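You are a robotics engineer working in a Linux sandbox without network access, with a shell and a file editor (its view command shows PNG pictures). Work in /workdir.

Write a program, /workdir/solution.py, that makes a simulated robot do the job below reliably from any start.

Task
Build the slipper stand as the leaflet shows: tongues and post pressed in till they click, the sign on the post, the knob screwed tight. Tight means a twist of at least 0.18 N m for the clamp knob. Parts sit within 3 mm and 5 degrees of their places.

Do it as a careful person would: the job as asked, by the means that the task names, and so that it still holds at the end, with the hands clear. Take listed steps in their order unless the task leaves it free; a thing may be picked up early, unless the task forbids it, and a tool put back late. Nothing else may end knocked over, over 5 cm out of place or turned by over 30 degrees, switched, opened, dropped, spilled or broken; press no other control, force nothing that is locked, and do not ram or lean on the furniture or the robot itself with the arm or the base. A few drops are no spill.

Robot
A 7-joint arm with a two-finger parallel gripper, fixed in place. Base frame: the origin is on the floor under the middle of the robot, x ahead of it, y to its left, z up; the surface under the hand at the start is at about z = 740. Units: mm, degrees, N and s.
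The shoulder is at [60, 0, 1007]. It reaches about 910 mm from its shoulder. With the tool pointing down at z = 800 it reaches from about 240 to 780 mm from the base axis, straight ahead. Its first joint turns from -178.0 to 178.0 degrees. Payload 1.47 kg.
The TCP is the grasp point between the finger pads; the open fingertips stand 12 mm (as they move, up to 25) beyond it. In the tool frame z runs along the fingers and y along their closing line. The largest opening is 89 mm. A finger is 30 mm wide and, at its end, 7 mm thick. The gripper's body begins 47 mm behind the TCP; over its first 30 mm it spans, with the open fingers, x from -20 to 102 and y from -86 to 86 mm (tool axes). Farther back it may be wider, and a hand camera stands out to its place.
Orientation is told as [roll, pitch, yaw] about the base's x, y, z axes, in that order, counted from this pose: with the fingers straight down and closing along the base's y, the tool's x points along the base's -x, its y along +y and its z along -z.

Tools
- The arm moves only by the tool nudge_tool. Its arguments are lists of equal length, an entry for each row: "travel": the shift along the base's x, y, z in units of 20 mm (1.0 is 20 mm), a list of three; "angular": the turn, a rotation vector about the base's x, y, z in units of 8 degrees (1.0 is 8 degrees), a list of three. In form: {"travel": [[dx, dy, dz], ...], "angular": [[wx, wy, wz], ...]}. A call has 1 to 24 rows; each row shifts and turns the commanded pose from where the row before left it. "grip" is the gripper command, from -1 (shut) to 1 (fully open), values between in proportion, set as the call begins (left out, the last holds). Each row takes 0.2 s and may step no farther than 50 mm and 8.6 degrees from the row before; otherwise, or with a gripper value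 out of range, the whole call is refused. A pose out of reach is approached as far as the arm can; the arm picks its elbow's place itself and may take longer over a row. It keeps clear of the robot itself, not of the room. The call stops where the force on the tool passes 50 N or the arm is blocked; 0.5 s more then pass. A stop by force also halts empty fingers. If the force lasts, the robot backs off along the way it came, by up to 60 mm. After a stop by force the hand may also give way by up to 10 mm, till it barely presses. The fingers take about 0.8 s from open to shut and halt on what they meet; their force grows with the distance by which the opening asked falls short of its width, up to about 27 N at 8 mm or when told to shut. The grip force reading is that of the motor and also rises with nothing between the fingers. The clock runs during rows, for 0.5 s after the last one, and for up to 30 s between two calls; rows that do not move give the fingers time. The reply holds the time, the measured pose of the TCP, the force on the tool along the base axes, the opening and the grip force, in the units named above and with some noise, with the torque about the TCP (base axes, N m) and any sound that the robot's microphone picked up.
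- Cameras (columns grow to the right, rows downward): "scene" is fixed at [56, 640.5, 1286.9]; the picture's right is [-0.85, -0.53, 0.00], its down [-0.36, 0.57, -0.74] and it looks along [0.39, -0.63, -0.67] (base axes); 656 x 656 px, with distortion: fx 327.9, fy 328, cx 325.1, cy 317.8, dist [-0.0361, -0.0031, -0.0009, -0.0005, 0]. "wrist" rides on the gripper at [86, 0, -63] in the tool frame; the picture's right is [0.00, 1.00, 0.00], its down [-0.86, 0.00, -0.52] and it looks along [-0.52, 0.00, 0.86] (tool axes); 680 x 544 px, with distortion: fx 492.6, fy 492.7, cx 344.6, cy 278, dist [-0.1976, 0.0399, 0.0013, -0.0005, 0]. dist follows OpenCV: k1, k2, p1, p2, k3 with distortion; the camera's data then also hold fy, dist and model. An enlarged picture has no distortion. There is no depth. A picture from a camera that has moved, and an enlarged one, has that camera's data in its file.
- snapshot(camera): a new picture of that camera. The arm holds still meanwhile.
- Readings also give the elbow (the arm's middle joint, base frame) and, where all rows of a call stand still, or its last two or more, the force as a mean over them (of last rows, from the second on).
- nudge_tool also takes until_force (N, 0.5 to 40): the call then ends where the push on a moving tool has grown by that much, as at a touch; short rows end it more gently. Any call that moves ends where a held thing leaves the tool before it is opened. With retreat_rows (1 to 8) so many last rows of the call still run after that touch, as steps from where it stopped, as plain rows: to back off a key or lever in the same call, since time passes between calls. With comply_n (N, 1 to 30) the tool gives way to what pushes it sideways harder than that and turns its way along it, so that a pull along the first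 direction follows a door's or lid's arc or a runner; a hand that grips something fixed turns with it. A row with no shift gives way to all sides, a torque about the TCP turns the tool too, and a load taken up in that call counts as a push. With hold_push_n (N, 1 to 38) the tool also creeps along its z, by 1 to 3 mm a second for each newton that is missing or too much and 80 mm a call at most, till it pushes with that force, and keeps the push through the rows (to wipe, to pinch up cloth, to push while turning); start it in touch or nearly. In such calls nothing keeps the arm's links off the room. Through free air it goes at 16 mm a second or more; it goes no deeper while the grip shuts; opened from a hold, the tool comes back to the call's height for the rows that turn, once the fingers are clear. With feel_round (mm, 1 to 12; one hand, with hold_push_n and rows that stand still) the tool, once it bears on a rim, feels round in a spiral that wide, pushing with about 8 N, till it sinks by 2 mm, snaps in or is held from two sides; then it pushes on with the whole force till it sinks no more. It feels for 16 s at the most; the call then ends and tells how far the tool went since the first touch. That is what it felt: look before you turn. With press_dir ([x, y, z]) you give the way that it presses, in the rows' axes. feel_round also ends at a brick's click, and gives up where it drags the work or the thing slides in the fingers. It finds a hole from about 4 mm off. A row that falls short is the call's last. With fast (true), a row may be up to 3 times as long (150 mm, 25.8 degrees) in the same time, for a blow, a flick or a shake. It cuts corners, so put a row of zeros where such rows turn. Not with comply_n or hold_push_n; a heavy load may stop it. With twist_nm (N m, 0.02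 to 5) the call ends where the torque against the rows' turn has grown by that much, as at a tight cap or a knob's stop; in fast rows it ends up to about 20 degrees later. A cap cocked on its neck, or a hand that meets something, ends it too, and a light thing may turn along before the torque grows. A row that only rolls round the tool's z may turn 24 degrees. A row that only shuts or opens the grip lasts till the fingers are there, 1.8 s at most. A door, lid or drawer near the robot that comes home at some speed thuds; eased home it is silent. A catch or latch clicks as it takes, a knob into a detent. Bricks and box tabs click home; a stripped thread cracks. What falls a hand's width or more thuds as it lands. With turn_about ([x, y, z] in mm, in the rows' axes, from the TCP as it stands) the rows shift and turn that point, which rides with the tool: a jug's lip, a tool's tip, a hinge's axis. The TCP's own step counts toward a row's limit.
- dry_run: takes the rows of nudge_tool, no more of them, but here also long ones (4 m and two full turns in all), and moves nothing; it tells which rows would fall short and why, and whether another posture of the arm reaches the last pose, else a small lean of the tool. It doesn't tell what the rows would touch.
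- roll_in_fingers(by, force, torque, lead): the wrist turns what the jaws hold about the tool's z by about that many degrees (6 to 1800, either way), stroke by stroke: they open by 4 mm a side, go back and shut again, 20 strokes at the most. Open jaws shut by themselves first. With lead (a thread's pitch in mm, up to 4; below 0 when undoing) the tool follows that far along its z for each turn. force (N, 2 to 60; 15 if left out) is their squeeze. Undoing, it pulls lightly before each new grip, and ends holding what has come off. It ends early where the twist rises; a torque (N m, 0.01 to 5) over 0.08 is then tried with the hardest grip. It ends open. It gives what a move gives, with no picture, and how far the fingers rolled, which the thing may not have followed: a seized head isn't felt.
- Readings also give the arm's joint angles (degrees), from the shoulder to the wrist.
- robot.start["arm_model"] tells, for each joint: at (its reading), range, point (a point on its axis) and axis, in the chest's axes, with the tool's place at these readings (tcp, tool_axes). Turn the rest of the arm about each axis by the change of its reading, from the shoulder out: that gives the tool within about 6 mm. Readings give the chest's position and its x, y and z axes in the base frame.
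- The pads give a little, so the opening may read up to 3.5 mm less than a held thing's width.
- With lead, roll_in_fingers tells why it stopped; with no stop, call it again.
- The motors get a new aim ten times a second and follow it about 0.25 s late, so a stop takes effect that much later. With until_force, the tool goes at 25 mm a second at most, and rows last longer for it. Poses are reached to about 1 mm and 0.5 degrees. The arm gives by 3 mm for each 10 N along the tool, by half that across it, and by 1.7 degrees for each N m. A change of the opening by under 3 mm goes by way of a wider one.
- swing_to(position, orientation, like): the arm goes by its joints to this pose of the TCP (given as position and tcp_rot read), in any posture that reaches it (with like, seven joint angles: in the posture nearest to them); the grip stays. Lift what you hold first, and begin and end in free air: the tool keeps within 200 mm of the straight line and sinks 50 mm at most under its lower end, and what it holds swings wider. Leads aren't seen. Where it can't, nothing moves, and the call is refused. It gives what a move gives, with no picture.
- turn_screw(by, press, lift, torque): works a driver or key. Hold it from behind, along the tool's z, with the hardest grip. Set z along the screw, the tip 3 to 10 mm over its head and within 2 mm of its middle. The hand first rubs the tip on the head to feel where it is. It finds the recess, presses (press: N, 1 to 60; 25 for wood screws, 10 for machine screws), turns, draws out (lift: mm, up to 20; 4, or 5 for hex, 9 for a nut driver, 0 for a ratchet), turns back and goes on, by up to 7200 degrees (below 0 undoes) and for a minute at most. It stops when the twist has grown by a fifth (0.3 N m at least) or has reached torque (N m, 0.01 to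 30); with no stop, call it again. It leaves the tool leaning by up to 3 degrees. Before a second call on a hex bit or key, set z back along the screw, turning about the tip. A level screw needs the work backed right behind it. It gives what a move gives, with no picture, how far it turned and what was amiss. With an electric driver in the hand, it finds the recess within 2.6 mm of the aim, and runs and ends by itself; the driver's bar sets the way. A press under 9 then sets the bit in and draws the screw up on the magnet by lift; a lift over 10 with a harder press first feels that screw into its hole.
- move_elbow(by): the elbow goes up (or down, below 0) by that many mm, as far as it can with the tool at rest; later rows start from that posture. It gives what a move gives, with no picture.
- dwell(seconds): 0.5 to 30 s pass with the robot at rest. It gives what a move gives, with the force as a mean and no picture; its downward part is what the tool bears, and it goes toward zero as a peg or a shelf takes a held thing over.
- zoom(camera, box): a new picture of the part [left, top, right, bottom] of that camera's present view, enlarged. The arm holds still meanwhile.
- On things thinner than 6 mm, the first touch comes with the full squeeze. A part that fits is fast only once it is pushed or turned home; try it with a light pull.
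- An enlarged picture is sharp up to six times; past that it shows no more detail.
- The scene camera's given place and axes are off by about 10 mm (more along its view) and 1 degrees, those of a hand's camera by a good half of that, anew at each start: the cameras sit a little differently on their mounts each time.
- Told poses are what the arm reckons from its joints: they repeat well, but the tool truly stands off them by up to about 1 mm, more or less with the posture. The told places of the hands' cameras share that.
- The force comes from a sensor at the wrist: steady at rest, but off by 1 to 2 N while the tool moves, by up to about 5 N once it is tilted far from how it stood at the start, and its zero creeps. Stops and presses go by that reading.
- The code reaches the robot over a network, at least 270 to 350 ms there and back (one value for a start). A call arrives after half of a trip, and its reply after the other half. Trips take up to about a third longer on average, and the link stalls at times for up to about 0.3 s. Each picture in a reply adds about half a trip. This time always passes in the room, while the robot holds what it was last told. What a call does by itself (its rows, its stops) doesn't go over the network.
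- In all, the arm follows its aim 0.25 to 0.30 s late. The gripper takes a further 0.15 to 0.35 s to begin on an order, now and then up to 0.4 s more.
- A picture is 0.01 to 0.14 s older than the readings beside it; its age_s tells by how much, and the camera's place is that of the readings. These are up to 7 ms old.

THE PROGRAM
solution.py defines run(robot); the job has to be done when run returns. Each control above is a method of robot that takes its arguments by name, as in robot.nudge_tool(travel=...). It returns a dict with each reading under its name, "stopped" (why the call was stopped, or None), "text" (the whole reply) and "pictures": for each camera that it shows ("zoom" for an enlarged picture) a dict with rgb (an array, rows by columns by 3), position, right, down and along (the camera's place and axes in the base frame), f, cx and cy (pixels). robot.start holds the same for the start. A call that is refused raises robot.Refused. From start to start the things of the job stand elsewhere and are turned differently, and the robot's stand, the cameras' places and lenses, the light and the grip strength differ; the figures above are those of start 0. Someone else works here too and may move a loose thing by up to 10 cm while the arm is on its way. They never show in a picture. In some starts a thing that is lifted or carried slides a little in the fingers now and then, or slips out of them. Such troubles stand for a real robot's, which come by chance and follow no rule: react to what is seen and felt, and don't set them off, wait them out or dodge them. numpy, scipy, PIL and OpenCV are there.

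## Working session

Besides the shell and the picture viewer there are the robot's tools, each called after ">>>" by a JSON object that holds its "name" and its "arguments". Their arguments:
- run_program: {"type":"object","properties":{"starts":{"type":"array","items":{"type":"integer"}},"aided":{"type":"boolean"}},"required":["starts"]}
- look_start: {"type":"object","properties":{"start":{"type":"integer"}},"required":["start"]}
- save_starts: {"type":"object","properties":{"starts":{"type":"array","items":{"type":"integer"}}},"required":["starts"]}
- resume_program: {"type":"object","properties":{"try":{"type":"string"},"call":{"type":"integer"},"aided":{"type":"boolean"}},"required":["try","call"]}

Start 0 reads:
t: 0.0
position: [415.5, 335.1, 1075.2]
tcp_rot: [0.0, 0.0, 0.0]
force: [0.0, 0.0, 0.0]
moment: [0.0, 0.0, 0.0]
gripper_width: 88.8
grasp_force: 0.0
joint angles: [41.6, 1.9, 1.8, 96.9, -0.1, 81.2, -136.7]
elbow: [105.9, 43.0, 1298.0]
chest position: [-0.0, -0.1, 1007.1]
chest axes: [[1.0, 0.0, 0.0], [0.0, 1.0, 0.0], [0.0, 0.0, 1.0]]
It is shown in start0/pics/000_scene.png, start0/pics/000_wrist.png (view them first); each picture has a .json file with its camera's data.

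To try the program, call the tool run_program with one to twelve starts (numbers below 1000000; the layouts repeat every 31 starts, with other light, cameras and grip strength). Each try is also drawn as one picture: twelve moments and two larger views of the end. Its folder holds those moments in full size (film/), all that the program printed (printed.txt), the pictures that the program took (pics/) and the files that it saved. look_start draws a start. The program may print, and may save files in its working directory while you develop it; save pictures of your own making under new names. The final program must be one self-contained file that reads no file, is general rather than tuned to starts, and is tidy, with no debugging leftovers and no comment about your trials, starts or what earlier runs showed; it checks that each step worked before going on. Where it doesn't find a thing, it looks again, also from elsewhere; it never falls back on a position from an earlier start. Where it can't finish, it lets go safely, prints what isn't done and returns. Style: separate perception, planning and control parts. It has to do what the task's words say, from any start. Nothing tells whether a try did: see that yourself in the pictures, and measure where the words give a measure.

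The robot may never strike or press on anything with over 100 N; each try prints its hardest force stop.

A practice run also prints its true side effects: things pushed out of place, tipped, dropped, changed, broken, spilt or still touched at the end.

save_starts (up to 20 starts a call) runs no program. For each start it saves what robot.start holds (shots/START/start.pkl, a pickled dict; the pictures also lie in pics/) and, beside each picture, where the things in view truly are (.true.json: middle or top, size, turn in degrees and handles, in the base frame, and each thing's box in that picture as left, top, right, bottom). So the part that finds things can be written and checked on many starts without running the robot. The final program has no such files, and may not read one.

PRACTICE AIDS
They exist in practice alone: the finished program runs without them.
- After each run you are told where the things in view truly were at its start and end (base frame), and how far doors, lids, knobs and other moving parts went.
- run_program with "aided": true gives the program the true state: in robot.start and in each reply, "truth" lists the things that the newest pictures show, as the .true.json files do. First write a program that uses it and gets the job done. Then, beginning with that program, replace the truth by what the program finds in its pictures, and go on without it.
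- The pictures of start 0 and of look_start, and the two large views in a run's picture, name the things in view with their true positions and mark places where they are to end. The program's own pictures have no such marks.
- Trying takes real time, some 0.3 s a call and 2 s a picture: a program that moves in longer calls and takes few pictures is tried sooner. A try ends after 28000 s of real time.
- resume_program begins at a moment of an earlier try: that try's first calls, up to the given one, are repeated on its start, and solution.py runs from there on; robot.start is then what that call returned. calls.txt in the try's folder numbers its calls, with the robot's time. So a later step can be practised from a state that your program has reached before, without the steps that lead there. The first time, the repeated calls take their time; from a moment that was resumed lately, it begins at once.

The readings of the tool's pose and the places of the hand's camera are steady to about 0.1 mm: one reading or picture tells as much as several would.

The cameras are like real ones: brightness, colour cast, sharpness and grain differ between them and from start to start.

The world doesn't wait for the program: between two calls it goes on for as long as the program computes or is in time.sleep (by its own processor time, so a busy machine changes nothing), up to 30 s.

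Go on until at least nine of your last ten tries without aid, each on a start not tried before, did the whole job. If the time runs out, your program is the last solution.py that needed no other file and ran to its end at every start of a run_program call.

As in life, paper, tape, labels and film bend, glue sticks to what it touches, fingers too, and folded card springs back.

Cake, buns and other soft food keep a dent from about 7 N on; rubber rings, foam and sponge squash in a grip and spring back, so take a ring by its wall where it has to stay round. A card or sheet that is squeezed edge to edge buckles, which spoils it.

```bash
cd /workdir; ls -laR . | head -50; cat start0/pics/*.json; nproc; free -g; python3 -c "import cv2, scipy, numpy; print(cv2.__version__, scipy.__version__, numpy.__version__)"; pip list 2>/dev/null
```

```text
.:
total 16
drwxr-xr-x  4 agent agent 4096 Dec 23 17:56 .
drwxr-xr-x 22 root  root  4096 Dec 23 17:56 ..
drwxr-xr-x  2 agent agent 4096 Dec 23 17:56 pics
drwxr-xr-x  3 agent agent 4096 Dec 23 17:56 start0

./pics:
total 8
drwxr-xr-x 2 agent agent 4096 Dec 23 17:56 .
drwxr-xr-x 4 agent agent 4096 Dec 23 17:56 ..

./start0:
total 12
drwxr-xr-x 3 agent agent 4096 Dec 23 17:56 .
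drwxr-xr-x 4 agent agent 4096 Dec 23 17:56 ..
drwxr-xr-x 2 agent agent 4096 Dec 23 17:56 pics

./start0/pics:
total 964
drwxr-xr-x 2 agent agent   4096 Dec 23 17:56 .
drwxr-xr-x 3 agent agent   4096 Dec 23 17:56 ..
-rw-r--r-- 1 agent agent    277 Jan  1  1970 000_scene.json
-rw-r--r-- 1 agent agent 456943 Jan  1  1970 000_scene.png
-rw-r--r-- 1 agent agent    272 Jan  1  1970 000_wrist.json
-rw-r--r-- 1 agent agent 511085 Jan  1  1970 000_wrist.png
{"position": [56.0, 640.5, 1286.9], "right": [-0.8477, -0.5305, 0.0], "down": [-0.3564, 0.5695, -0.7407], "along": [0.3929, -0.6279, -0.6718], "f": 327.9, "cx": 325.1, "cy": 317.8, "fy": 328.0, "dist": [-0.0361, -0.0031, -0.0009, -0.0005, 0], "model": "radial", "age_s": 0.024}{"position": [330.2, 334.3, 1138.5], "right": [0.0002, 1.0, 0.0006], "down": [0.8557, -0.0004, 0.5175], "along": [0.5175, 0.0005, -0.8557], "f": 492.6, "cx": 344.6, "cy": 278.0, "fy": 492.7, "dist": [-0.1976, 0.0399, 0.0013, -0.0005, 0], "model": "radial", "age_s": 0.033}2
               total        used        free      shared  buff/cache   available
Mem:               3           0           3           0           0           3
Swap:              0           0           0
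4.12.0 1.16.1 2.3.5
```

View /workdir/start0/pics/000_scene.png

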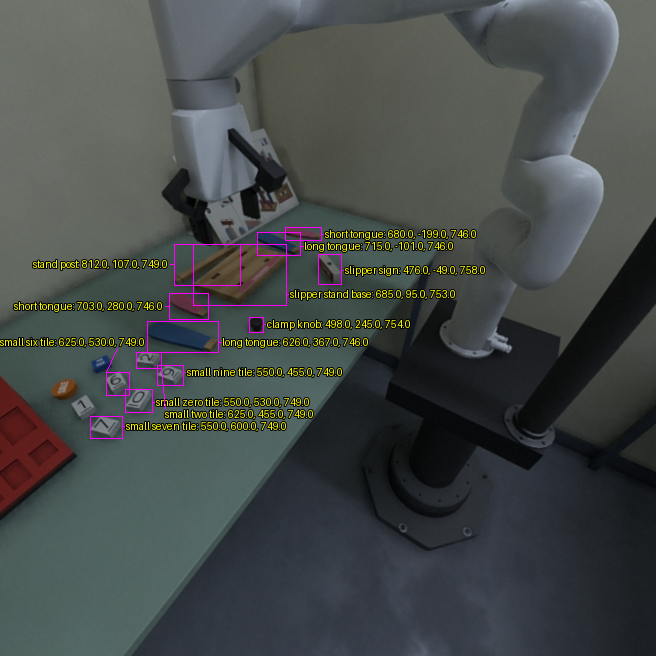

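View /workdir/start0/pics/000_wrist.png

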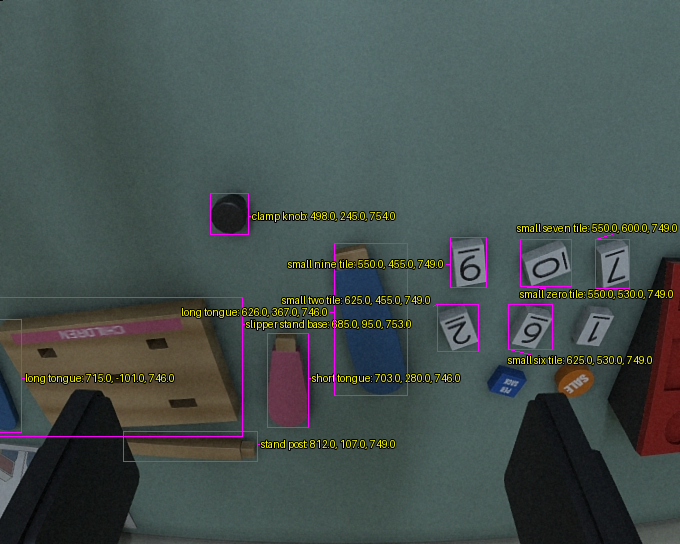

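>>> {"name": "save_starts", "arguments": {"starts": [0,1,2,3,4,5,6,7,8,9,10,11,12,13,14,15,16,17,18,19]}}

```text
shots/0: start.pkl, pics/000_scene.true.json, pics/000_wrist.true.json
shots/1: start.pkl, pics/000_scene.true.json, pics/000_wrist.true.json
shots/2: start.pkl, pics/000_scene.true.json, pics/000_wrist.true.json
shots/3: start.pkl, pics/000_scene.true.json, pics/000_wrist.true.json
shots/4: start.pkl, pics/000_scene.true.json, pics/000_wrist.true.json
shots/5: start.pkl, pics/000_scene.true.json, pics/000_wrist.true.json
shots/6: start.pkl, pics/000_scene.true.json, pics/000_wrist.true.json
shots/7: start.pkl, pics/000_scene.true.json, pics/000_wrist.true.json
shots/8: start.pkl, pics/000_scene.true.json, pics/000_wrist.true.json
shots/9: start.pkl, pics/000_scene.true.json, pics/000_wrist.true.json
shots/10: start.pkl, pics/000_scene.true.json, pics/000_wrist.true.json
shots/11: start.pkl, pics/000_scene.true.json, pics/000_wrist.true.json
shots/12: start.pkl, pics/000_scene.true.json, pics/000_wrist.true.json
shots/13: start.pkl, pics/000_scene.true.json, pics/000_wrist.true.json
shots/14: start.pkl, pics/000_scene.true.json, pics/000_wrist.true.json
shots/15: start.pkl, pics/000_scene.true.json, pics/000_wrist.true.json
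shots/16: start.pkl, pics/000_scene.true.json, pics/000_wrist.true.json
shots/17: start.pkl, pics/000_scene.true.json, pics/000_wrist.true.json
shots/18: start.pkl, pics/000_scene.true.json, pics/000_wrist.true.json
shots/19: start.pkl, pics/000_scene.true.json, pics/000_wrist.true.json
```

>>> {"name": "look_start", "arguments": {"start": 1}}

```text
t: 0.0
position: [499.9, -174.1, 993.8]
tcp_rot: [0.0, 0.0, 0.0]
force: [0.0, 0.0, 0.0]
moment: [0.0, 0.0, 0.0]
gripper_width: 88.9
grasp_force: 0.1
joint angles: [-21.9, -0.3, 0.3, 112.8, 0.0, 67.4, 158.4]
elbow: [107.2, -18.8, 1300.1]
chest position: [0.1, 0.1, 1006.9]
chest axes: [[1.0, 0.0, 0.0], [0.0, 1.0, 0.0], [0.0, 0.0, 1.0]]
pictures: runs/002_start1/pics/000_scene.png, runs/002_start1/pics/000_wrist.png
```

```bash
cd /workdir; ls -R shots/0; cat shots/0/pics/000_scene.true.json; echo; cat shots/0/pics/000_wrist.true.json; python3 -c "
import pickle
s=pickle.load(open('shots/0/start.pkl','rb'))
for k,v in s.items():
    if k=='pictures':
        for c,p in v.items(): print(c,{a:(b.shape if a=='rgb' else b) for a,b in p.items()})
    else: print(k,':',v)
"
```

```text
shots/0:
pics
start.pkl

shots/0/pics:
000_scene.json
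000_scene.png
000_scene.true.json
000_wrist.json
000_wrist.png
000_wrist.true.json
{"time_s": 0.0, "things": [{"name": "slipper stand base", "centre": [685.0, 95.0, 753.0], "size": [240.0, 150.0, 26.0], "yaw": -82.0, "tilt": 0, "foot_top_z": [740.0, 766.0], "box": [193, 244, 286, 305]}, {"name": "slipper sign", "centre": [476.0, -49.0, 758.0], "size": [110.0, 24.0, 36.0], "yaw": 147.0, "tilt": 0, "foot_top_z": [740.0, 776.0], "box": [318, 254, 341, 284]}, {"name": "short tongue", "centre": [680.0, -199.0, 746.0], "size": [44.0, 12.0, 131.0], "yaw": -79.0, "tilt": 90, "foot_top_z": [740.0, 752.0], "box": [285, 227, 321, 240]}, {"name": "short tongue", "centre": [703.0, 280.0, 746.0], "size": [44.0, 12.0, 131.0], "yaw": -92.0, "tilt": 90, "foot_top_z": [740.0, 752.0], "box": [169, 293, 208, 319]}, {"name": "long tongue", "centre": [626.0, 367.0, 746.0], "size": [52.0, 12.0, 181.0], "yaw": -77.0, "tilt": 90, "foot_top_z": [740.0, 752.0], "box": [147, 321, 218, 352]}, {"name": "long tongue", "centre": [715.0, -101.0, 746.0], "size": [52.0, 12.0, 181.0], "yaw": -97.0, "tilt": 90, "foot_top_z": [740.0, 752.0], "box": [257, 232, 300, 255]}, {"name": "stand post", "centre": [812.0, 107.0, 749.0], "size": [24.0, 18.0, 253.0], "yaw": 179.0, "tilt": 90, "foot_top_z": [740.0, 758.0], "box": [174, 244, 240, 285]}, {"name": "clamp knob", "centre": [498.0, 245.0, 754.0], "size": [31.0, 31.0, 28.0], "yaw": -51.0, "tilt": 0, "foot_top_z": [740.0, 768.0], "box": [249, 317, 263, 332]}, {"name": "small nine tile", "centre": [550.0, 455.0, 749.0], "size": [28.0, 40.0, 18.0], "yaw": -78.0, "tilt": 0, "foot_top_z": [740.0, 758.0], "box": [157, 365, 183, 385]}, {"name": "small zero tile", "centre": [550.0, 530.0, 749.0], "size": [28.0, 40.0, 18.0], "yaw": -155.0, "tilt": 0, "foot_top_z": [740.0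, 758.0], "box": [125, 389, 152, 412]}, {"name": "small two tile", "centre": [625.0, 455.0, 749.0], "size": [28.0, 40.0, 18.0], "yaw": -65.0, "tilt": 0, "foot_top_z": [740.0, 758.0], "box": [136, 352, 161, 368]}, {"name": "small six tile", "centre": [625.0, 530.0, 749.0], "size": [28.0, 40.0, 18.0], "yaw": -105.0, "tilt": 0, "foot_top_z": [740.0, 758.0], "box": [106, 372, 129, 395]}, {"name": "small seven tile", "centre": [550.0, 600.0, 749.0], "size": [28.0, 40.0, 18.0], "yaw": -70.0, "tilt": 0, "foot_top_z": [740.0, 758.0], "box": [90, 416, 122, 438]}]}
{"time_s": 0.0, "things": [{"name": "slipper stand base", "centre": [685.0, 95.0, 753.0], "size": [240.0, 150.0, 26.0], "yaw": -82.0, "tilt": 0, "foot_top_z": [740.0, 766.0], "box": [-6, 297, 242, 436]}, {"name": "slipper sign", "centre": [476.0, -49.0, 758.0], "size": [110.0, 24.0, 36.0], "yaw": 147.0, "tilt": 0, "foot_top_z": [740.0, 776.0]}, {"name": "short tongue", "centre": [680.0, -199.0, 746.0], "size": [44.0, 12.0, 131.0], "yaw": -79.0, "tilt": 90, "foot_top_z": [740.0, 752.0]}, {"name": "short tongue", "centre": [703.0, 280.0, 746.0], "size": [44.0, 12.0, 131.0], "yaw": -92.0, "tilt": 90, "foot_top_z": [740.0, 752.0], "box": [267, 333, 308, 427]}, {"name": "long tongue", "centre": [626.0, 367.0, 746.0], "size": [52.0, 12.0, 181.0], "yaw": -77.0, "tilt": 90, "foot_top_z": [740.0, 752.0], "box": [334, 243, 407, 395]}, {"name": "long tongue", "centre": [715.0, -101.0, 746.0], "size": [52.0, 12.0, 181.0], "yaw": -97.0, "tilt": 90, "foot_top_z": [740.0, 752.0], "box": [-27, 319, 21, 432]}, {"name": "stand post", "centre": [812.0, 107.0, 749.0], "size": [24.0, 18.0, 253.0], "yaw": 179.0, "tilt": 90, "foot_top_z": [740.0, 758.0], "box": [123, 431, 257, 461]}, {"name": "clamp knob", "centre": [498.0, 245.0, 754.0], "size":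 [31.0, 31.0, 28.0], "yaw": -51.0, "tilt": 0, "foot_top_z": [740.0, 768.0], "box": [210, 193, 248, 234]}, {"name": "small nine tile", "centre": [550.0, 455.0, 749.0], "size": [28.0, 40.0, 18.0], "yaw": -78.0, "tilt": 0, "foot_top_z": [740.0, 758.0], "box": [450, 237, 486, 287]}, {"name": "small zero tile", "centre": [550.0, 530.0, 749.0], "size": [28.0, 40.0, 18.0], "yaw": -155.0, "tilt": 0, "foot_top_z": [740.0, 758.0], "box": [520, 239, 571, 286]}, {"name": "small two tile", "centre": [625.0, 455.0, 749.0], "size": [28.0, 40.0, 18.0], "yaw": -65.0, "tilt": 0, "foot_top_z": [740.0, 758.0], "box": [437, 304, 478, 351]}, {"name": "small six tile", "centre": [625.0, 530.0, 749.0], "size": [28.0, 40.0, 18.0], "yaw": -105.0, "tilt": 0, "foot_top_z": [740.0, 758.0], "box": [508, 304, 552, 349]}, {"name": "small seven tile", "centre": [550.0, 600.0, 749.0], "size": [28.0, 40.0, 18.0], "yaw": -70.0, "tilt": 0, "foot_top_z": [740.0, 758.0], "box": [595, 239, 629, 288]}]}stopped : None
text : t: 0.0
position: [415.5, 335.1, 1075.2]
tcp_rot: [0.0, 0.0, 0.0]
force: [0.0, 0.0, 0.0]
moment: [0.0, 0.0, 0.0]
gripper_width: 88.8
grasp_force: 0.0
joint angles: [41.6, 1.9, 1.8, 96.9, -0.1, 81.2, -136.7]
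elbow: [105.9, 43.0, 1298.0]
chest position: [-0.0, -0.1, 1007.1]
chest axes: [[1.0, 0.0, 0.0], [0.0, 1.0, 0.0], [0.0, 0.0, 1.0]]
t : 0.0
position : [415.5, 335.1, 1075.2]
tcp_rot : [0.0, 0.0, 0.0]
force : [0.0, 0.0, 0.0]
moment : [0.0, 0.0, 0.0]
gripper_width : 88.8
grasp_force : 0.0
joint angles : [41.6, 1.9, 1.8, 96.9, -0.1, 81.2, -136.7]
elbow : [105.9, 43.0, 1298.0]
chest position : [-0.0, -0.1, 1007.1]
chest axes : [[1.0, 0.0, 0.0], [0.0, 1.0, 0.0], [0.0, 0.0, 1.0]]
scene {'position': array([  56. ,  640.5, 1286.9]), 'right': array([-0.8477, -0.5305,  0.    ]), 'down': array([-0.3564,  0.5695, -0.7407]), 'along': array([ 0.3929, -0.6279, -0.6718]), 'f': 327.9, 'cx': 325.1, 'cy': 317.8, 'fy': 328.0, 'dist': array([-0.0361, -0.0031, -0.0009, -0.0005,  0.    ]), 'model': 'radial', 'age_s': 0.024, 'rgb': (656, 656, 3)}
wrist {'position': array([ 330.2,  334.3, 1138.5]), 'right': array([2.e-04, 1.e+00, 6.e-04]), 'down': array([ 8.557e-01, -4.000e-04,  5.175e-01]), 'along': array([ 5.175e-01,  5.000e-04, -8.557e-01]), 'f': 492.6, 'cx': 344.6, 'cy': 278.0, 'fy': 492.7, 'dist': array([-0.1976,  0.0399,  0.0013, -0.0005,  0.    ]), 'model': 'radial', 'age_s': 0.033, 'rgb': (544, 680, 3)}
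arm_model : {'at': [41.56, 1.94, 1.79, 96.91, -0.07, 81.18, -136.67], 'range': [[-175.0, 175.0], [-116.0, 118.0], [-175.0, 175.0], [-3.0, 181.0], [-175.0, 175.0], [-95.0, 178.0], [-175.0, 175.0]], 'point': [[60.0, 0.0, 0.0], [60.0, 0.0, 0.0], [67.4, 6.6, 292.8], [105.6, 42.6, 291.1], [360.4, 283.0, 315.0], [360.4, 283.0, 315.0], [415.6, 335.2, 218.0]], 'axis': [[0.0, 0.0, 1.0], [-0.6634, 0.7483, 0.0], [0.0253, 0.0224, 0.9994], [-0.6864, 0.7272, 0.0011], [0.7185, 0.6784, -0.1537], [-0.6865, 0.7271, -0.0001], [-0.0002, -0.0003, -1.0]], 'slides': [False, False, False, False, False, False, False], 'tcp': [415.6, 335.1, 68.2], 'tool_axes': [[-1.0, -0.0004, 0.0002], [-0.0004, 1.0, -0.0003], [-0.0002, -0.0003, -1.0]]}
```

View /workdir/runs/002_start1/pics/000_scene.png

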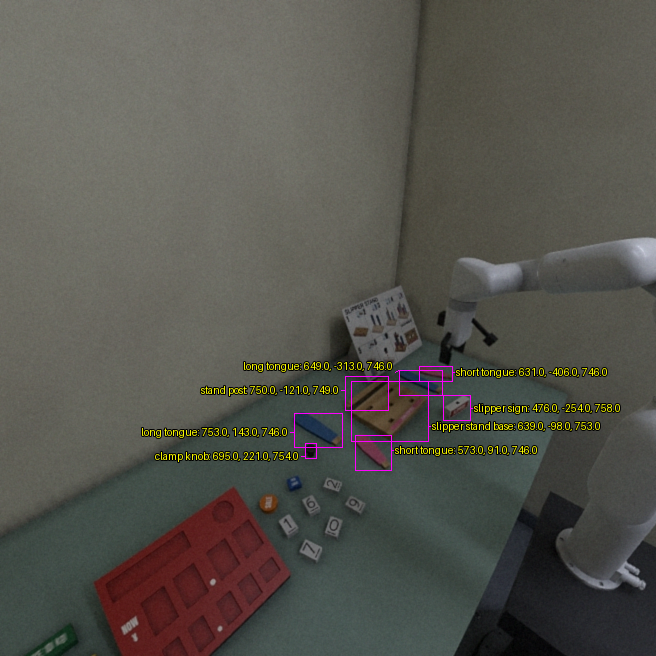

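View /workdir/runs/002_start1/pics/000_wrist.png

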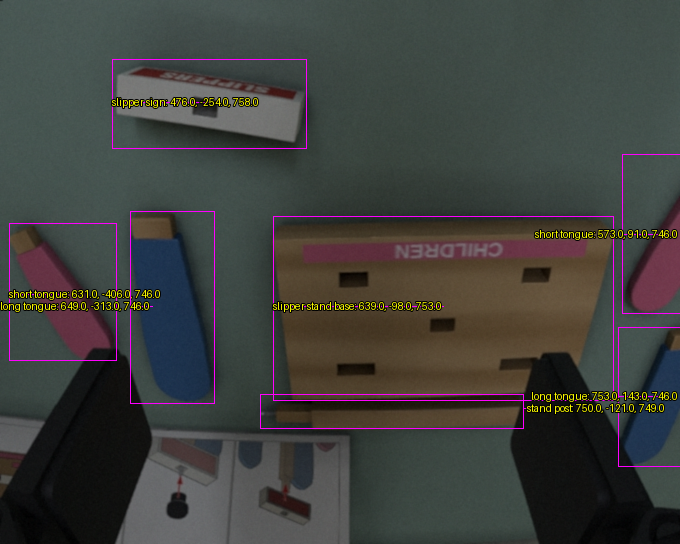

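>>> {"name": "save_starts", "arguments": {"starts": [20,21,22,23,24,25,26,27,28,29,30]}}

```text
shots/20: start.pkl, pics/000_scene.true.json, pics/000_wrist.true.json
shots/21: start.pkl, pics/000_scene.true.json, pics/000_wrist.true.json
shots/22: start.pkl, pics/000_scene.true.json, pics/000_wrist.true.json
shots/23: start.pkl, pics/000_scene.true.json, pics/000_wrist.true.json
shots/24: start.pkl, pics/000_scene.true.json, pics/000_wrist.true.json
shots/25: start.pkl, pics/000_scene.true.json, pics/000_wrist.true.json
shots/26: start.pkl, pics/000_scene.true.json, pics/000_wrist.true.json
shots/27: start.pkl, pics/000_scene.true.json, pics/000_wrist.true.json
shots/28: start.pkl, pics/000_scene.true.json, pics/000_wrist.true.json
shots/29: start.pkl, pics/000_scene.true.json, pics/000_wrist.true.json
shots/30: start.pkl, pics/000_scene.true.json, pics/000_wrist.true.json
```

```bash
cd /workdir; python3 -c "
import pickle,json
for s in range(31):
    st=pickle.load(open(f'shots/{s}/start.pkl','rb'))
    t=json.load(open(f'shots/{s}/pics/000_scene.true.json'))['things']
    print('START',s,st['position'],st['tcp_rot'],st['joint angles'],st['chest position'], st['pictures']['scene']['position'], round(st['pictures']['scene']['f']))
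    print('   ',' | '.join(f\"{x['name'][:14]} {[int(v) for v in x['centre']]} y{int(x['yaw'])} t{x['tilt']}\" for x in t if 'tile' not in x['name']))
    if s==0: sizes=set()
    for x in t: sizes.add((x['name'],tuple(x['size'])))
print(sorted(sizes))
"
python3 -c "
import cv2,numpy as np
for k,rng in enumerate([range(0,12),range(12,24),range(24,31)]):
    ims=[cv2.resize(cv2.imread(f'/workdir/shots/{s}/pics/000_scene.png'),(492,492),interpolation=cv2.INTER_AREA) for s in rng]
    while len(ims)<12: ims.append(ims[0]*0)
    cv2.imwrite(f'/workdir/pics/scenes{k}.png',np.vstack([np.hstack(ims[i*4:i*4+4]) for i in range(3)]))
"
```

```text
START 0 [415.5, 335.1, 1075.2] [0.0, 0.0, 0.0] [41.6, 1.9, 1.8, 96.9, -0.1, 81.2, -136.7] [-0.0, -0.1, 1007.1] [  56.   640.5 1286.9] 328
    slipper stand  [685, 95, 753] y-82 t0 | slipper sign [476, -49, 758] y147 t0 | short tongue [680, -199, 746] y-79 t90 | short tongue [703, 280, 746] y-92 t90 | long tongue [626, 367, 746] y-77 t90 | long tongue [715, -101, 746] y-97 t90 | stand post [812, 107, 749] y179 t90 | clamp knob [498, 245, 754] y-51 t0
START 1 [499.9, -174.1, 993.8] [0.0, 0.0, 0.0] [-21.9, -0.3, 0.3, 112.8, 0.0, 67.4, 158.4] [0.1, 0.1, 1006.9] [ 229.9  640.4 1450.8] 308
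    slipper stand  [639, -98, 753] y-88 t0 | slipper sign [476, -254, 758] y-101 t0 | short tongue [631, -406, 746] y-73 t90 | short tongue [573, 91, 746] y-103 t90 | long tongue [753, 143, 746] y-85 t90 | long tongue [649, -313, 746] y-91 t90 | stand post [750, -121, 749] y-179 t90 | clamp knob [695, 221, 754] y167 t0
START 2 [325.2, -323.9, 1045.5] [0.0, 0.0, 0.0] [-50.3, -11.7, -0.3, 116.5, -0.1, 75.3, 129.4] [0.0, -0.0, 1006.9] [ 399.8  636.  1291.3] 362
    slipper stand  [635, -105, 753] y-86 t0 | slipper sign [434, -35, 758] y-164 t0 | short tongue [567, -419, 746] y-85 t90 | short tongue [652, 67, 746] y-86 t90 | long tongue [644, 150, 746] y-84 t90 | long tongue [664, -299, 746] y-98 t90 | stand post [755, -111, 749] y-180 t90 | clamp knob [435, 64, 754] y32 t0
START 3 [407.4, -219.9, 1077.4] [0.0, 0.0, 0.0] [-41.3, -13.3, 7.8, 112.6, 1.8, 80.5, 146.0] [0.1, -0.0, 1007.1] [ 226.5  641.8 1446.2] 320
    slipper stand  [645, 89, 753] y-93 t0 | slipper sign [461, 39, 758] y-60 t0 | short tongue [691, -225, 746] y-60 t90 | short tongue [695, 269, 746] y-83 t90 | long tongue [736, 378, 746] y-108 t90 | long tongue [676, -91, 746] y-96 t90 | stand post [755, 89, 749] y180 t90 | clamp knob [506, 285, 754] y62 t0
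START 4 [472.1, 106.6, 984.5] [-0.1, 0.0, -0.1] [95.8, -32.4, -68.8, 121.9, -31.5, 73.7, -139.7] [-0.2, 0.0, 1007.0] [ 226.7  637.1 1293. ] 309
    slipper stand  [613, 20, 753] y-88 t0 | slipper sign [503, -241, 758] y-83 t0 | short tongue [604, -258, 746] y-93 t90 | short tongue [716, 211, 746] y-85 t90 | long tongue [744, 330, 746] y-77 t90 | long tongue [660, -145, 746] y-89 t90 | stand post [740, 27, 749] y-178 t90 | clamp knob [449, 94, 754] y-151 t0
START 5 [374.7, -271.7, 1083.1] [0.0, 0.0, 0.0] [-36.2, -12.2, -4.1, 110.7, -0.9, 81.4, 140.0] [-0.1, -0.0, 1007.1] [  57.6  642.  1446.7] 306
    slipper stand  [546, 53, 753] y-2 t0 | slipper sign [475, -282, 758] y-45 t0 | short tongue [676, -278, 746] y-104 t90 | short tongue [665, 170, 746] y-90 t90 | long tongue [654, 238, 746] y-91 t90 | long tongue [560, -95, 746] y-106 t90 | stand post [725, -3, 749] y-178 t90 | clamp knob [706, 317, 754] y-24 t0
START 6 [484.0, -225.9, 986.7] [0.0, 0.0, 0.0] [-13.6, 1.4, -14.6, 112.1, 0.4, 66.5, 151.6] [0.1, -0.0, 1007.1] [  56.8  639.6 1288.5] 334
    slipper stand  [535, 26, 753] y-180 t0 | slipper sign [425, -123, 758] y160 t0 | short tongue [640, -325, 746] y-63 t90 | short tongue [638, 177, 746] y-114 t90 | long tongue [675, 285, 746] y-87 t90 | long tongue [650, -203, 746] y-96 t90 | stand post [705, -22, 749] y178 t90 | clamp knob [523, 259, 754] y-93 t0 | slipper stand  [887, -299, 873] y-91 t0
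START 7 [396.6, -357.3, 1044.8] [0.0, 0.0, 0.0] [-73.3, 2.5, 27.2, 101.4, -1.2, 76.4, 134.2] [-0.0, -0.0, 1007.1] [ 224.5  636.9 1291. ] 361
    slipper stand  [636, -59, 753] y-96 t0 | slipper sign [436, -193, 758] y-53 t0 | short tongue [612, -360, 746] y-111 t90 | short tongue [727, 143, 746] y-75 t90 | long tongue [545, 218, 746] y-101 t90 | long tongue [679, -240, 746] y-92 t90 | stand post [755, -61, 749] y-180 t90 | clamp knob [821, 45, 754] y47 t0
START 8 [458.3, 65.6, 1081.0] [0.2, -0.1, -0.2] [90.3, -38.6, -57.9, 111.4, -31.8, 91.3, -141.5] [0.0, 0.1, 1006.9] [  54.8  637.2 1290.4] 313
    slipper stand  [416, 8, 753] y-24 t0 | slipper sign [660, 75, 758] y-73 t0 | short tongue [679, -196, 746] y-77 t90 | short tongue [603, 249, 746] y-106 t90 | long tongue [636, 357, 746] y-103 t90 | long tongue [664, -104, 746] y-83 t90 | stand post [749, 94, 749] y176 t90 | clamp knob [403, 356, 754] y-19 t0
START 9 [380.8, 91.7, 1094.6] [0.0, 0.0, 0.0] [89.8, -49.6, -44.7, 119.6, -32.8, 98.7, -128.4] [-0.0, -0.1, 1007.0] [ 406.3 -492.  1445.8] 313
    slipper stand  [436, -59, 753] y-62 t0 | slipper sign [623, -114, 758] y-114 t0 | short tongue [549, -371, 746] y-97 t90 | short tongue [669, 60, 746] y-86 t90 | long tongue [700, 162, 746] y-73 t90 | long tongue [618, -278, 746] y-76 t90 | stand post [755, -111, 749] y-180 t90 | clamp knob [379, 157, 754] y14 t0
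START 10 [490.2, -212.1, 989.5] [0.0, 0.0, 0.0] [-24.7, 1.1, -1.5, 111.9, 0.0, 67.0, 153.7] [0.0, 0.0, 1007.0] [  62.   642.9 1451.4] 317
    slipper stand  [595, 1, 753] y-92 t0 | slipper sign [440, -25, 758] y99 t0 | short tongue [646, -319, 746] y-99 t90 | short tongue [665, 170, 746] y-90 t90 | long tongue [609, 255, 746] y-78 t90 | long tongue [588, -187, 746] y-73 t90 | stand post [768, 40, 749] y180 t90 | clamp knob [733, 331, 754] y95 t0 | slipper stand  [894, -280, 873] y-90 t0
START 11 [454.3, -90.6, 1041.2] [0.0, 0.0, 0.1] [-97.4, -44.4, 61.0, 117.0, 37.7, 88.8, 133.7] [0.1, 0.2, 1007.0] [  64.   483.9 1286.6] 379
    slipper stand  [571, -27, 753] y19 t0 | slipper sign [444, -236, 758] y69 t0 | short tongue [594, -293, 746] y-63 t90 | short tongue [606, 126, 746] y-91 t90 | long tongue [738, 269, 746] y-107 t90 | long tongue [640, -188, 746] y-87 t90 | stand post [755, -7, 749] y-179 t90 | clamp knob [471, 138, 754] y-61 t0
START 12 [490.0, 26.2, 1016.1] [-0.1, 0.0, 0.0] [88.6, -36.0, -68.1, 116.5, -33.6, 80.5, -148.7] [-0.1, 0.0, 1006.9] [  60.8  642.1 1290. ] 323
    slipper stand  [456, 10, 753] y-117 t0 | slipper sign [598, -336, 758] y-90 t0 | short tongue [733, -343, 746] y-110 t90 | short tongue [674, 110, 746] y-111 t90 | long tongue [712, 204, 746] y-94 t90 | long tongue [720, -245, 746] y-90 t90 | stand post [715, -84, 749] y155 t90 | clamp knob [712, 285, 754] y-17 t0
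START 13 [341.6, 150.7, 990.5] [0.0, 0.0, 0.0] [58.2, -34.2, -25.0, 140.9, -14.5, 71.3, -138.1] [0.1, -0.2, 1007.1] [ 403.6  491.4 1285.1] 379
    slipper stand  [606, -1, 753] y-95 t0 | slipper sign [403, 22, 758] y-111 t0 | short tongue [680, -303, 746] y-80 t90 | short tongue [578, 164, 746] y-92 t90 | long tongue [678, 240, 746] y-90 t90 | long tongue [648, -197, 746] y-96 t90 | stand post [745, 0, 749] y-179 t90 | clamp knob [520, -214, 754] y-71 t0
START 14 [442.3, -162.1, 1011.9] [0.1, 0.0, 0.1] [-44.8, -12.7, 19.9, 122.0, 4.6, 70.0, 153.0] [0.1, 0.1, 1006.9] [  59.4  640.6 1289.8] 346
    slipper stand  [579, -8, 753] y-1 t0 | slipper sign [411, -127, 758] y7 t0 | short tongue [529, -301, 746] y-64 t90 | short tongue [634, 164, 746] y-77 t90 | long tongue [677, 262, 746] y-80 t90 | long tongue [636, -188, 746] y-85 t90 | stand post [765, -22, 749] y-179 t90 | clamp knob [381, 126, 754] y54 t0
START 15 [426.9, 321.0, 1062.2] [0.0, 0.0, 0.0] [39.2, 1.6, 2.0, 99.5, 0.0, 79.0, -138.8] [0.0, 0.0, 1007.1] [  59.3  643.2 1287.3] 350
    slipper stand  [503, 20, 753] y3 t0 | slipper sign [481, -304, 758] y113 t0 | short tongue [621, -291, 746] y-100 t90 | short tongue [731, 183, 746] y-86 t90 | long tongue [574, 267, 746] y-86 t90 | long tongue [685, -195, 746] y-88 t90 | stand post [729, -3, 749] y-180 t90 | clamp knob [497, -181, 754] y160 t0
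START 16 [368.2, -323.0, 987.3] [0.0, -0.1, 0.0] [-45.0, -5.2, -1.3, 119.4, -0.1, 65.7, 133.7] [-0.2, -0.1, 1006.8] [  60.   639.9 1292. ] 363
    slipper stand  [467, 42, 753] y-159 t0 | slipper sign [447, -216, 758] y146 t0 | short tongue [612, -271, 746] y-82 t90 | short tongue [626, 223, 746] y-89 t90 | long tongue [725, 332, 746] y-100 t90 | long tongue [669, -158, 746] y-86 t90 | stand post [705, 33, 749] y173 t90 | clamp knob [594, 308, 754] y-107 t0
START 17 [253.2, -329.0, 1084.8] [0.0, 0.0, 0.0] [-59.3, -18.7, -0.3, 116.5, -0.1, 82.2, 120.5] [0.0, -0.0, 1006.7] [  57.3  489.6 1288.9] 314
    slipper stand  [439, -149, 753] y1 t0 | slipper sign [629, -417, 758] y175 t0 | short tongue [619, -340, 746] y-102 t90 | short tongue [537, 45, 746] y-107 t90 | long tongue [687, 203, 746] y-78 t90 | long tongue [671, -260, 746] y-88 t90 | stand post [650, -52, 749] y-179 t90 | clamp knob [503, 134, 754] y174 t0
START 18 [451.6, -102.2, 1060.4] [0.0, 0.0, 0.1] [-99.4, -43.5, 59.8, 114.0, 36.5, 91.2, 132.7] [0.0, 0.1, 1006.9] [ 228.1  489.4 1289.8] 314
    slipper stand  [555, 25, 753] y-174 t0 | slipper sign [487, -188, 758] y134 t0 | short tongue [668, -313, 746] y-95 t90 | short tongue [755, 164, 746] y-79 t90 | long tongue [661, 253, 746] y-82 t90 | long tongue [678, -213, 746] y-90 t90 | stand post [741, -27, 749] y-179 t90 | clamp knob [468, 157, 754] y97 t0
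START 19 [456.2, -77.6, 1030.9] [0.0, 0.0, 0.0] [-97.1, -47.2, 61.7, 118.3, 40.3, 89.1, 133.7] [0.0, 0.0, 1006.9] [  59.6  642.8 1287.8] 323
    slipper stand  [503, -69, 753] y3 t0 | slipper sign [468, -234, 758] y-41 t0 | short tongue [624, -325, 746] y-105 t90 | short tongue [762, 183, 746] y-90 t90 | long tongue [673, 271, 746] y-102 t90 | long tongue [695, -201, 746] y-92 t90 | stand post [718, 2, 749] y-160 t90 | clamp knob [546, 129, 754] y-4 t0
START 20 [467.2, 258.3, 988.9] [-0.1, 0.0, 0.0] [23.4, 1.6, 9.1, 111.4, -0.4, 67.0, -147.3] [-0.1, 0.1, 1006.9] [  57.3  642.  1286.4] 382
    slipper stand  [502, 1, 753] y-161 t0 | slipper sign [451, -314, 758] y173 t0 | short tongue [657, -318, 746] y-112 t90 | short tongue [666, 150, 746] y-89 t90 | long tongue [770, 263, 746] y-101 t90 | long tongue [614, -204, 746] y-82 t90 | stand post [729, -15, 749] y177 t90 | clamp knob [396, 158, 754] y173 t0
START 21 [411.5, 196.8, 1054.7] [0.0, 0.0, 0.0] [66.5, -17.9, -31.9, 117.8, -9.6, 77.7, -142.2] [0.0, -0.0, 1007.1] [  61.2  642.7 1290. ] 321
    slipper stand  [546, -29, 753] y7 t0 | slipper sign [436, -233, 758] y59 t0 | short tongue [632, -292, 746] y-65 t90 | short tongue [590, 115, 746] y-93 t90 | long tongue [631, 268, 746] y-92 t90 | long tongue [655, -188, 746] y-94 t90 | stand post [747, 1, 749] y-179 t90 | clamp knob [477, 158, 754] y-70 t0
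START 22 [246.9, -288.9, 1029.2] [0.0, 0.0, 0.0] [-54.9, -26.2, -1.8, 131.8, -0.8, 74.5, 123.7] [-0.1, -0.1, 1006.9] [  58.7  639.1 1451.3] 329
    slipper stand  [513, -59, 753] y-127 t0 | slipper sign [489, -313, 758] y175 t0 | short tongue [622, -377, 746] y-83 t90 | short tongue [709, 129, 746] y-99 t90 | long tongue [721, 225, 746] y-101 t90 | long tongue [668, -256, 746] y-93 t90 | stand post [722, -42, 749] y162 t90 | clamp knob [321, 84, 754] y82 t0
START 23 [428.1, -175.1, 1059.9] [0.0, 0.0, 0.0] [-43.0, -14.5, 15.4, 116.2, 3.9, 77.8, 151.1] [0.0, 0.0, 1007.0] [ 228.   638.5 1291.6] 341
    slipper stand  [615, 3, 753] y-96 t0 | slipper sign [374, -205, 758] y132 t0 | short tongue [546, -321, 746] y-79 t90 | short tongue [661, 174, 746] y-95 t90 | long tongue [570, 258, 746] y-92 t90 | long tongue [620, -194, 746] y-93 t90 | stand post [752, -25, 749] y179 t90 | clamp knob [456, -19, 754] y16 t0
START 24 [342.3, 301.3, 1030.6] [0.0, 0.0, 0.0] [45.2, -12.7, 1.4, 119.8, 0.4, 72.8, -133.5] [0.1, 0.2, 1007.0] [ 403.4  490.  1286.2] 350
    slipper stand  [456, -49, 753] y-166 t0 | slipper sign [673, 24, 758] y-86 t0 | short tongue [713, -257, 746] y-97 t90 | short tongue [637, 161, 746] y-111 t90 | long tongue [625, 329, 746] y-94 t90 | long tongue [702, -161, 746] y-94 t90 | stand post [782, 51, 749] y-171 t90 | clamp knob [883, 104, 754] y66 t0
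START 25 [390.8, 22.6, 1089.4] [0.2, 0.0, 0.1] [74.3, -48.2, -43.8, 121.1, -31.1, 96.6, -142.5] [0.1, -0.1, 1007.0] [  58.3  638.1 1292.7] 359
    slipper stand  [645, -202, 753] y-89 t0 | slipper sign [480, -410, 758] y14 t0 | short tongue [599, -522, 746] y-96 t90 | short tongue [728, -28, 746] y-90 t90 | long tongue [695, 64, 746] y-77 t90 | long tongue [656, -401, 746] y-85 t90 | stand post [755, -211, 749] y180 t90 | clamp knob [487, -166, 754] y12 t0
START 26 [444.4, -160.0, 1078.5] [0.0, 0.0, 0.0] [-48.2, -13.2, 22.4, 111.4, 5.1, 80.9, 152.9] [0.2, -0.2, 1007.1] [  57.2  641.2 1447. ] 377
    slipper stand  [638, 23, 753] y-88 t0 | slipper sign [454, -27, 758] y143 t0 | short tongue [613, -281, 746] y-101 t90 | short tongue [564, 214, 746] y-72 t90 | long tongue [645, 332, 746] y-85 t90 | long tongue [639, -149, 746] y-85 t90 | stand post [755, 39, 749] y-180 t90 | clamp knob [490, 115, 754] y114 t0
START 27 [336.4, -256.0, 1009.5] [0.0, -0.1, 0.1] [-44.6, -19.4, 1.5, 129.4, 0.6, 69.9, 136.6] [-0.2, 0.1, 1007.0] [  59.   492.  1447.9] 361
    slipper stand  [422, -158, 753] y159 t0 | slipper sign [526, -366, 758] y-28 t0 | short tongue [699, -315, 746] y-54 t90 | short tongue [625, 153, 746] y-105 t90 | long tongue [764, 247, 746] y-87 t90 | long tongue [675, -196, 746] y-85 t90 | stand post [658, -20, 749] y-150 t90 | clamp knob [554, 271, 754] y-64 t0
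START 28 [393.5, 118.5, 1071.0] [0.0, 0.0, 0.0] [72.0, -33.7, -38.8, 122.4, -20.4, 85.4, -140.1] [0.1, 0.2, 1007.0] [ 228.3  638.1 1292.9] 319
    slipper stand  [442, -110, 753] y-34 t0 | slipper sign [661, -137, 758] y5 t0 | short tongue [553, -404, 746] y-103 t90 | short tongue [629, 65, 746] y-97 t90 | long tongue [665, 150, 746] y-96 t90 | long tongue [666, -302, 746] y-96 t90 | stand post [757, -96, 749] y-177 t90 | clamp knob [841, 32, 754] y-81 t0
START 29 [427.4, 185.7, 1035.4] [-0.1, 0.0, 0.0] [76.6, -18.6, -43.3, 119.0, -13.1, 75.3, -141.8] [-0.1, -0.0, 1007.1] [  58.5  640.2 1289.3] 333
    slipper stand  [428, 68, 753] y-19 t0 | slipper sign [704, -310, 758] y147 t0 | short tongue [650, -212, 746] y-75 t90 | short tongue [701, 262, 746] y-91 t90 | long tongue [688, 354, 746] y-102 t90 | long tongue [670, -107, 746] y-87 t90 | stand post [673, 97, 749] y-163 t90 | clamp knob [384, 236, 754] y60 t0
START 30 [431.7, 313.9, 1055.8] [0.0, 0.0, 0.0] [38.4, 1.4, 1.8, 100.7, -0.1, 78.0, -139.8] [0.1, 0.1, 1007.1] [  62.5  643.  1292.1] 334
    slipper stand  [493, 72, 753] y167 t0 | slipper sign [660, 142, 758] y94 t0 | short tongue [659, -228, 746] y-107 t90 | short tongue [619, 251, 746] y-86 t90 | long tongue [688, 362, 746] y-109 t90 | long tongue [610, -83, 746] y-82 t90 | stand post [748, 102, 749] y173 t90 | clamp knob [453, 229, 754] y-16 t0
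[('clamp knob', (31.0, 31.0, 28.0)), ('long tongue', (52.0, 12.0, 181.0)), ('per sack tile', (32.0, 28.0, 16.0)), ('round sale tile', (42.0, 42.0, 16.0)), ('short tongue', (44.0, 12.0, 131.0)), ('slipper sign', (110.0, 24.0, 36.0)), ('slipper stand base', (240.0, 150.0, 26.0)), ('slipper stand leaflet', (420.0, 193.0, 265.0)), ('small nine tile', (28.0, 40.0, 18.0)), ('small one tile', (28.0, 40.0, 18.0)), ('small seven tile', (28.0, 40.0, 18.0)), ('small six tile', (28.0, 40.0, 18.0)), ('small two tile', (28.0, 40.0, 18.0)), ('small zero tile', (28.0, 40.0, 18.0)), ('stand post', (24.0, 18.0, 253.0))]
```

View /workdir/pics/scenes0.png

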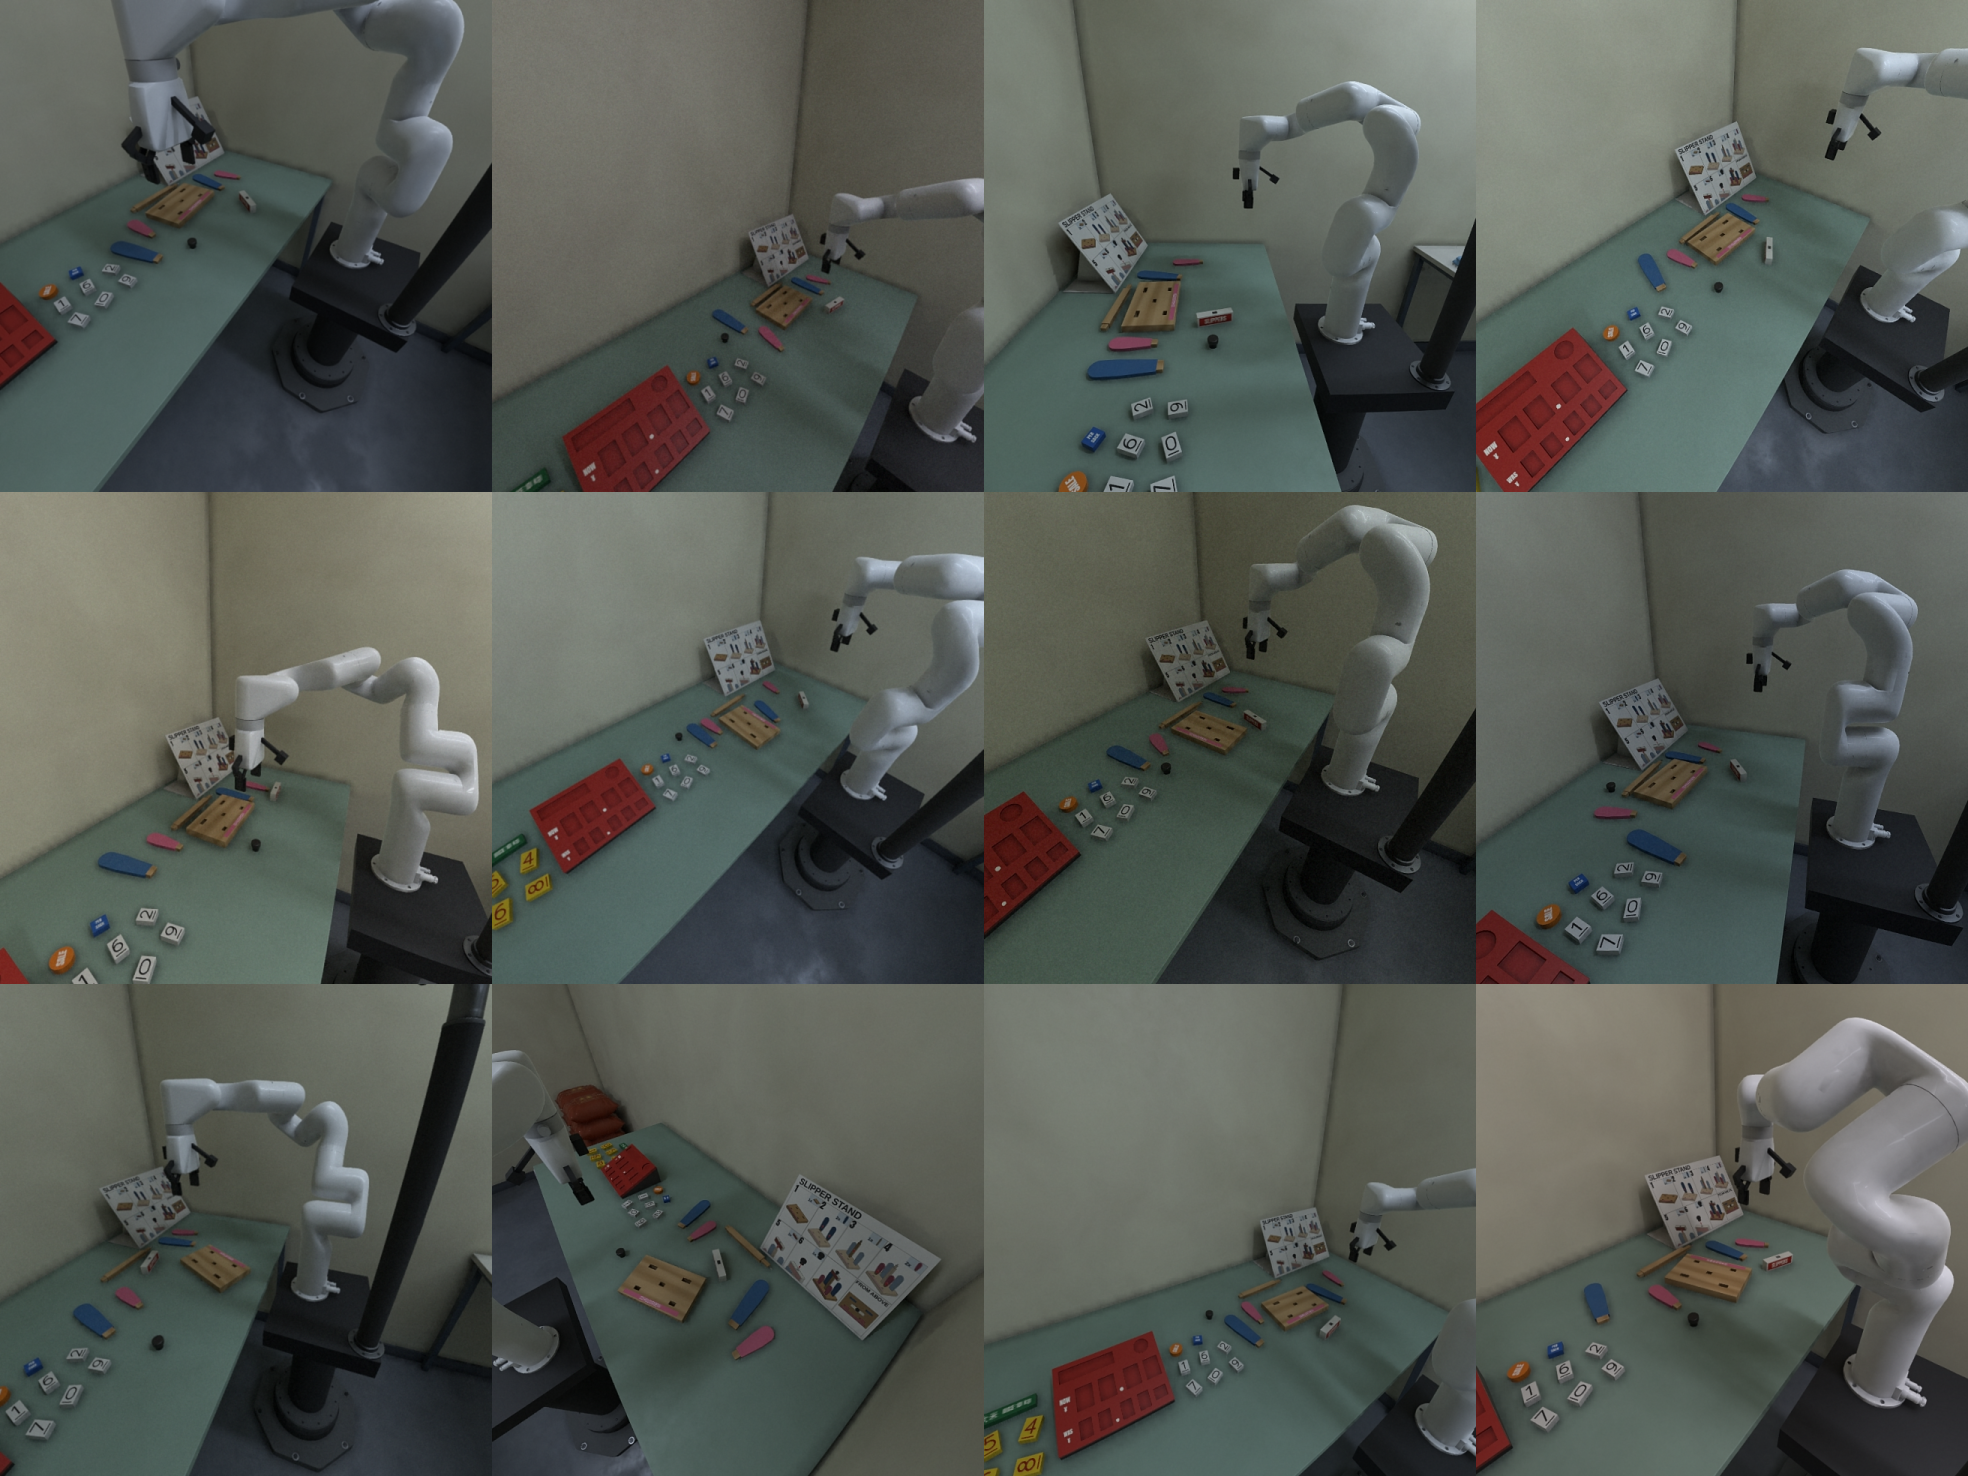

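```bash
mkdir -p /workdir/dev; cd /workdir; cat > dev/lib0.py <<'EOF'
import numpy as np, cv2, pickle
from scipy.spatial.transform import Rotation as Rot
R0 = np.diag([-1.0, 1.0, -1.0])
def rot_of(rpy): return Rot.from_euler('xyz', rpy, degrees=True).as_matrix() @ R0
def rpy_of(R): return Rot.from_matrix(R @ R0.T).as_euler('xyz', degrees=True)
def Rz(a): return Rot.from_euler('z', a, degrees=True).as_matrix()
def Ry(a): return Rot.from_euler('y', a, degrees=True).as_matrix()
def Rx(a): return Rot.from_euler('x', a, degrees=True).as_matrix()
class Arm:
    def __init__(s, robot):
        s.r = robot; s.last = robot.start; s.n=0
    @property
    def p(s): return np.array(s.last['position'], float)
    @property
    def R(s): return rot_of(s.last['tcp_rot'])
    def go(s, p, R=None, step=45, astep=8, **kw):
        p = np.array(p, float); R = s.R if R is None else R
        d = p - s.p; w = Rot.from_matrix(R @ s.R.T).as_rotvec(degrees=True)
        n = int(max(1, np.ceil(np.linalg.norm(d)/step), np.ceil(np.linalg.norm(w)/astep)))
        k = n
        while k > 0:
            m = min(k, 24); k -= m
            s.last = s.r.nudge_tool(travel=[list(d/n/20)]*m, angular=[list(w/n/8)]*m, **kw)
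            if s.last['stopped']: break
        print('go', p.round(1), '->', s.last['text'].replace('\n', ' | '))
        return s.last
    def snap(s, name, cam='wrist'):
        o = s.r.snapshot(camera=cam); pic = o['pictures'][cam]
        pickle.dump(dict(pic=pic, pose=(s.p, s.R), truth=o.get('truth')), open(name+'.pkl', 'wb'))
        cv2.imwrite(name+'.png', pic['rgb'][..., ::-1]); return pic
    def zoom(s, name, box, cam='wrist'):
        o = s.r.zoom(camera=cam, box=[int(b) for b in box]); pic = o['pictures']['zoom']
        pickle.dump(dict(pic=pic, pose=(s.p, s.R), truth=o.get('truth')), open(name+'.pkl', 'wb'))
        cv2.imwrite(name+'.png', pic['rgb'][..., ::-1]); return pic
EOF
cat dev/lib0.py > solution.py; cat >> solution.py <<'EOF'
def run(robot):
    a = Arm(robot)
    print(robot.start.keys()); print(robot.start['truth'])
    o=a.go([600,-290,1020], Ry(-25)@R0)
    print(o.keys(), o['pictures'].keys())
    a.snap('leaf')
    a.zoom('leaf_z0',[100,80,580,464])
    a.zoom('leaf_z1',[120,80,360,272])
    a.zoom('leaf_z2',[340,80,580,272])
    a.zoom('leaf_z3',[120,250,360,442])
    a.zoom('leaf_z4',[340,250,580,442])
    # camera straight down
    Rd = Ry(31)@R0
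    for name,(x,y) in dict(base=(535,26),sign=(425,-123),knob=(523,259),short=(638,177),long=(650,-203),post=(705,-22)).items():
        c=np.array([x,y,1040.]); p=c-Rd@np.array([86,0,-63.])
        a.go(p,Rd); a.snap(name)
        a.zoom(name+'_z',[220,180,470,380])
EOF
```

```text
(no output)
```

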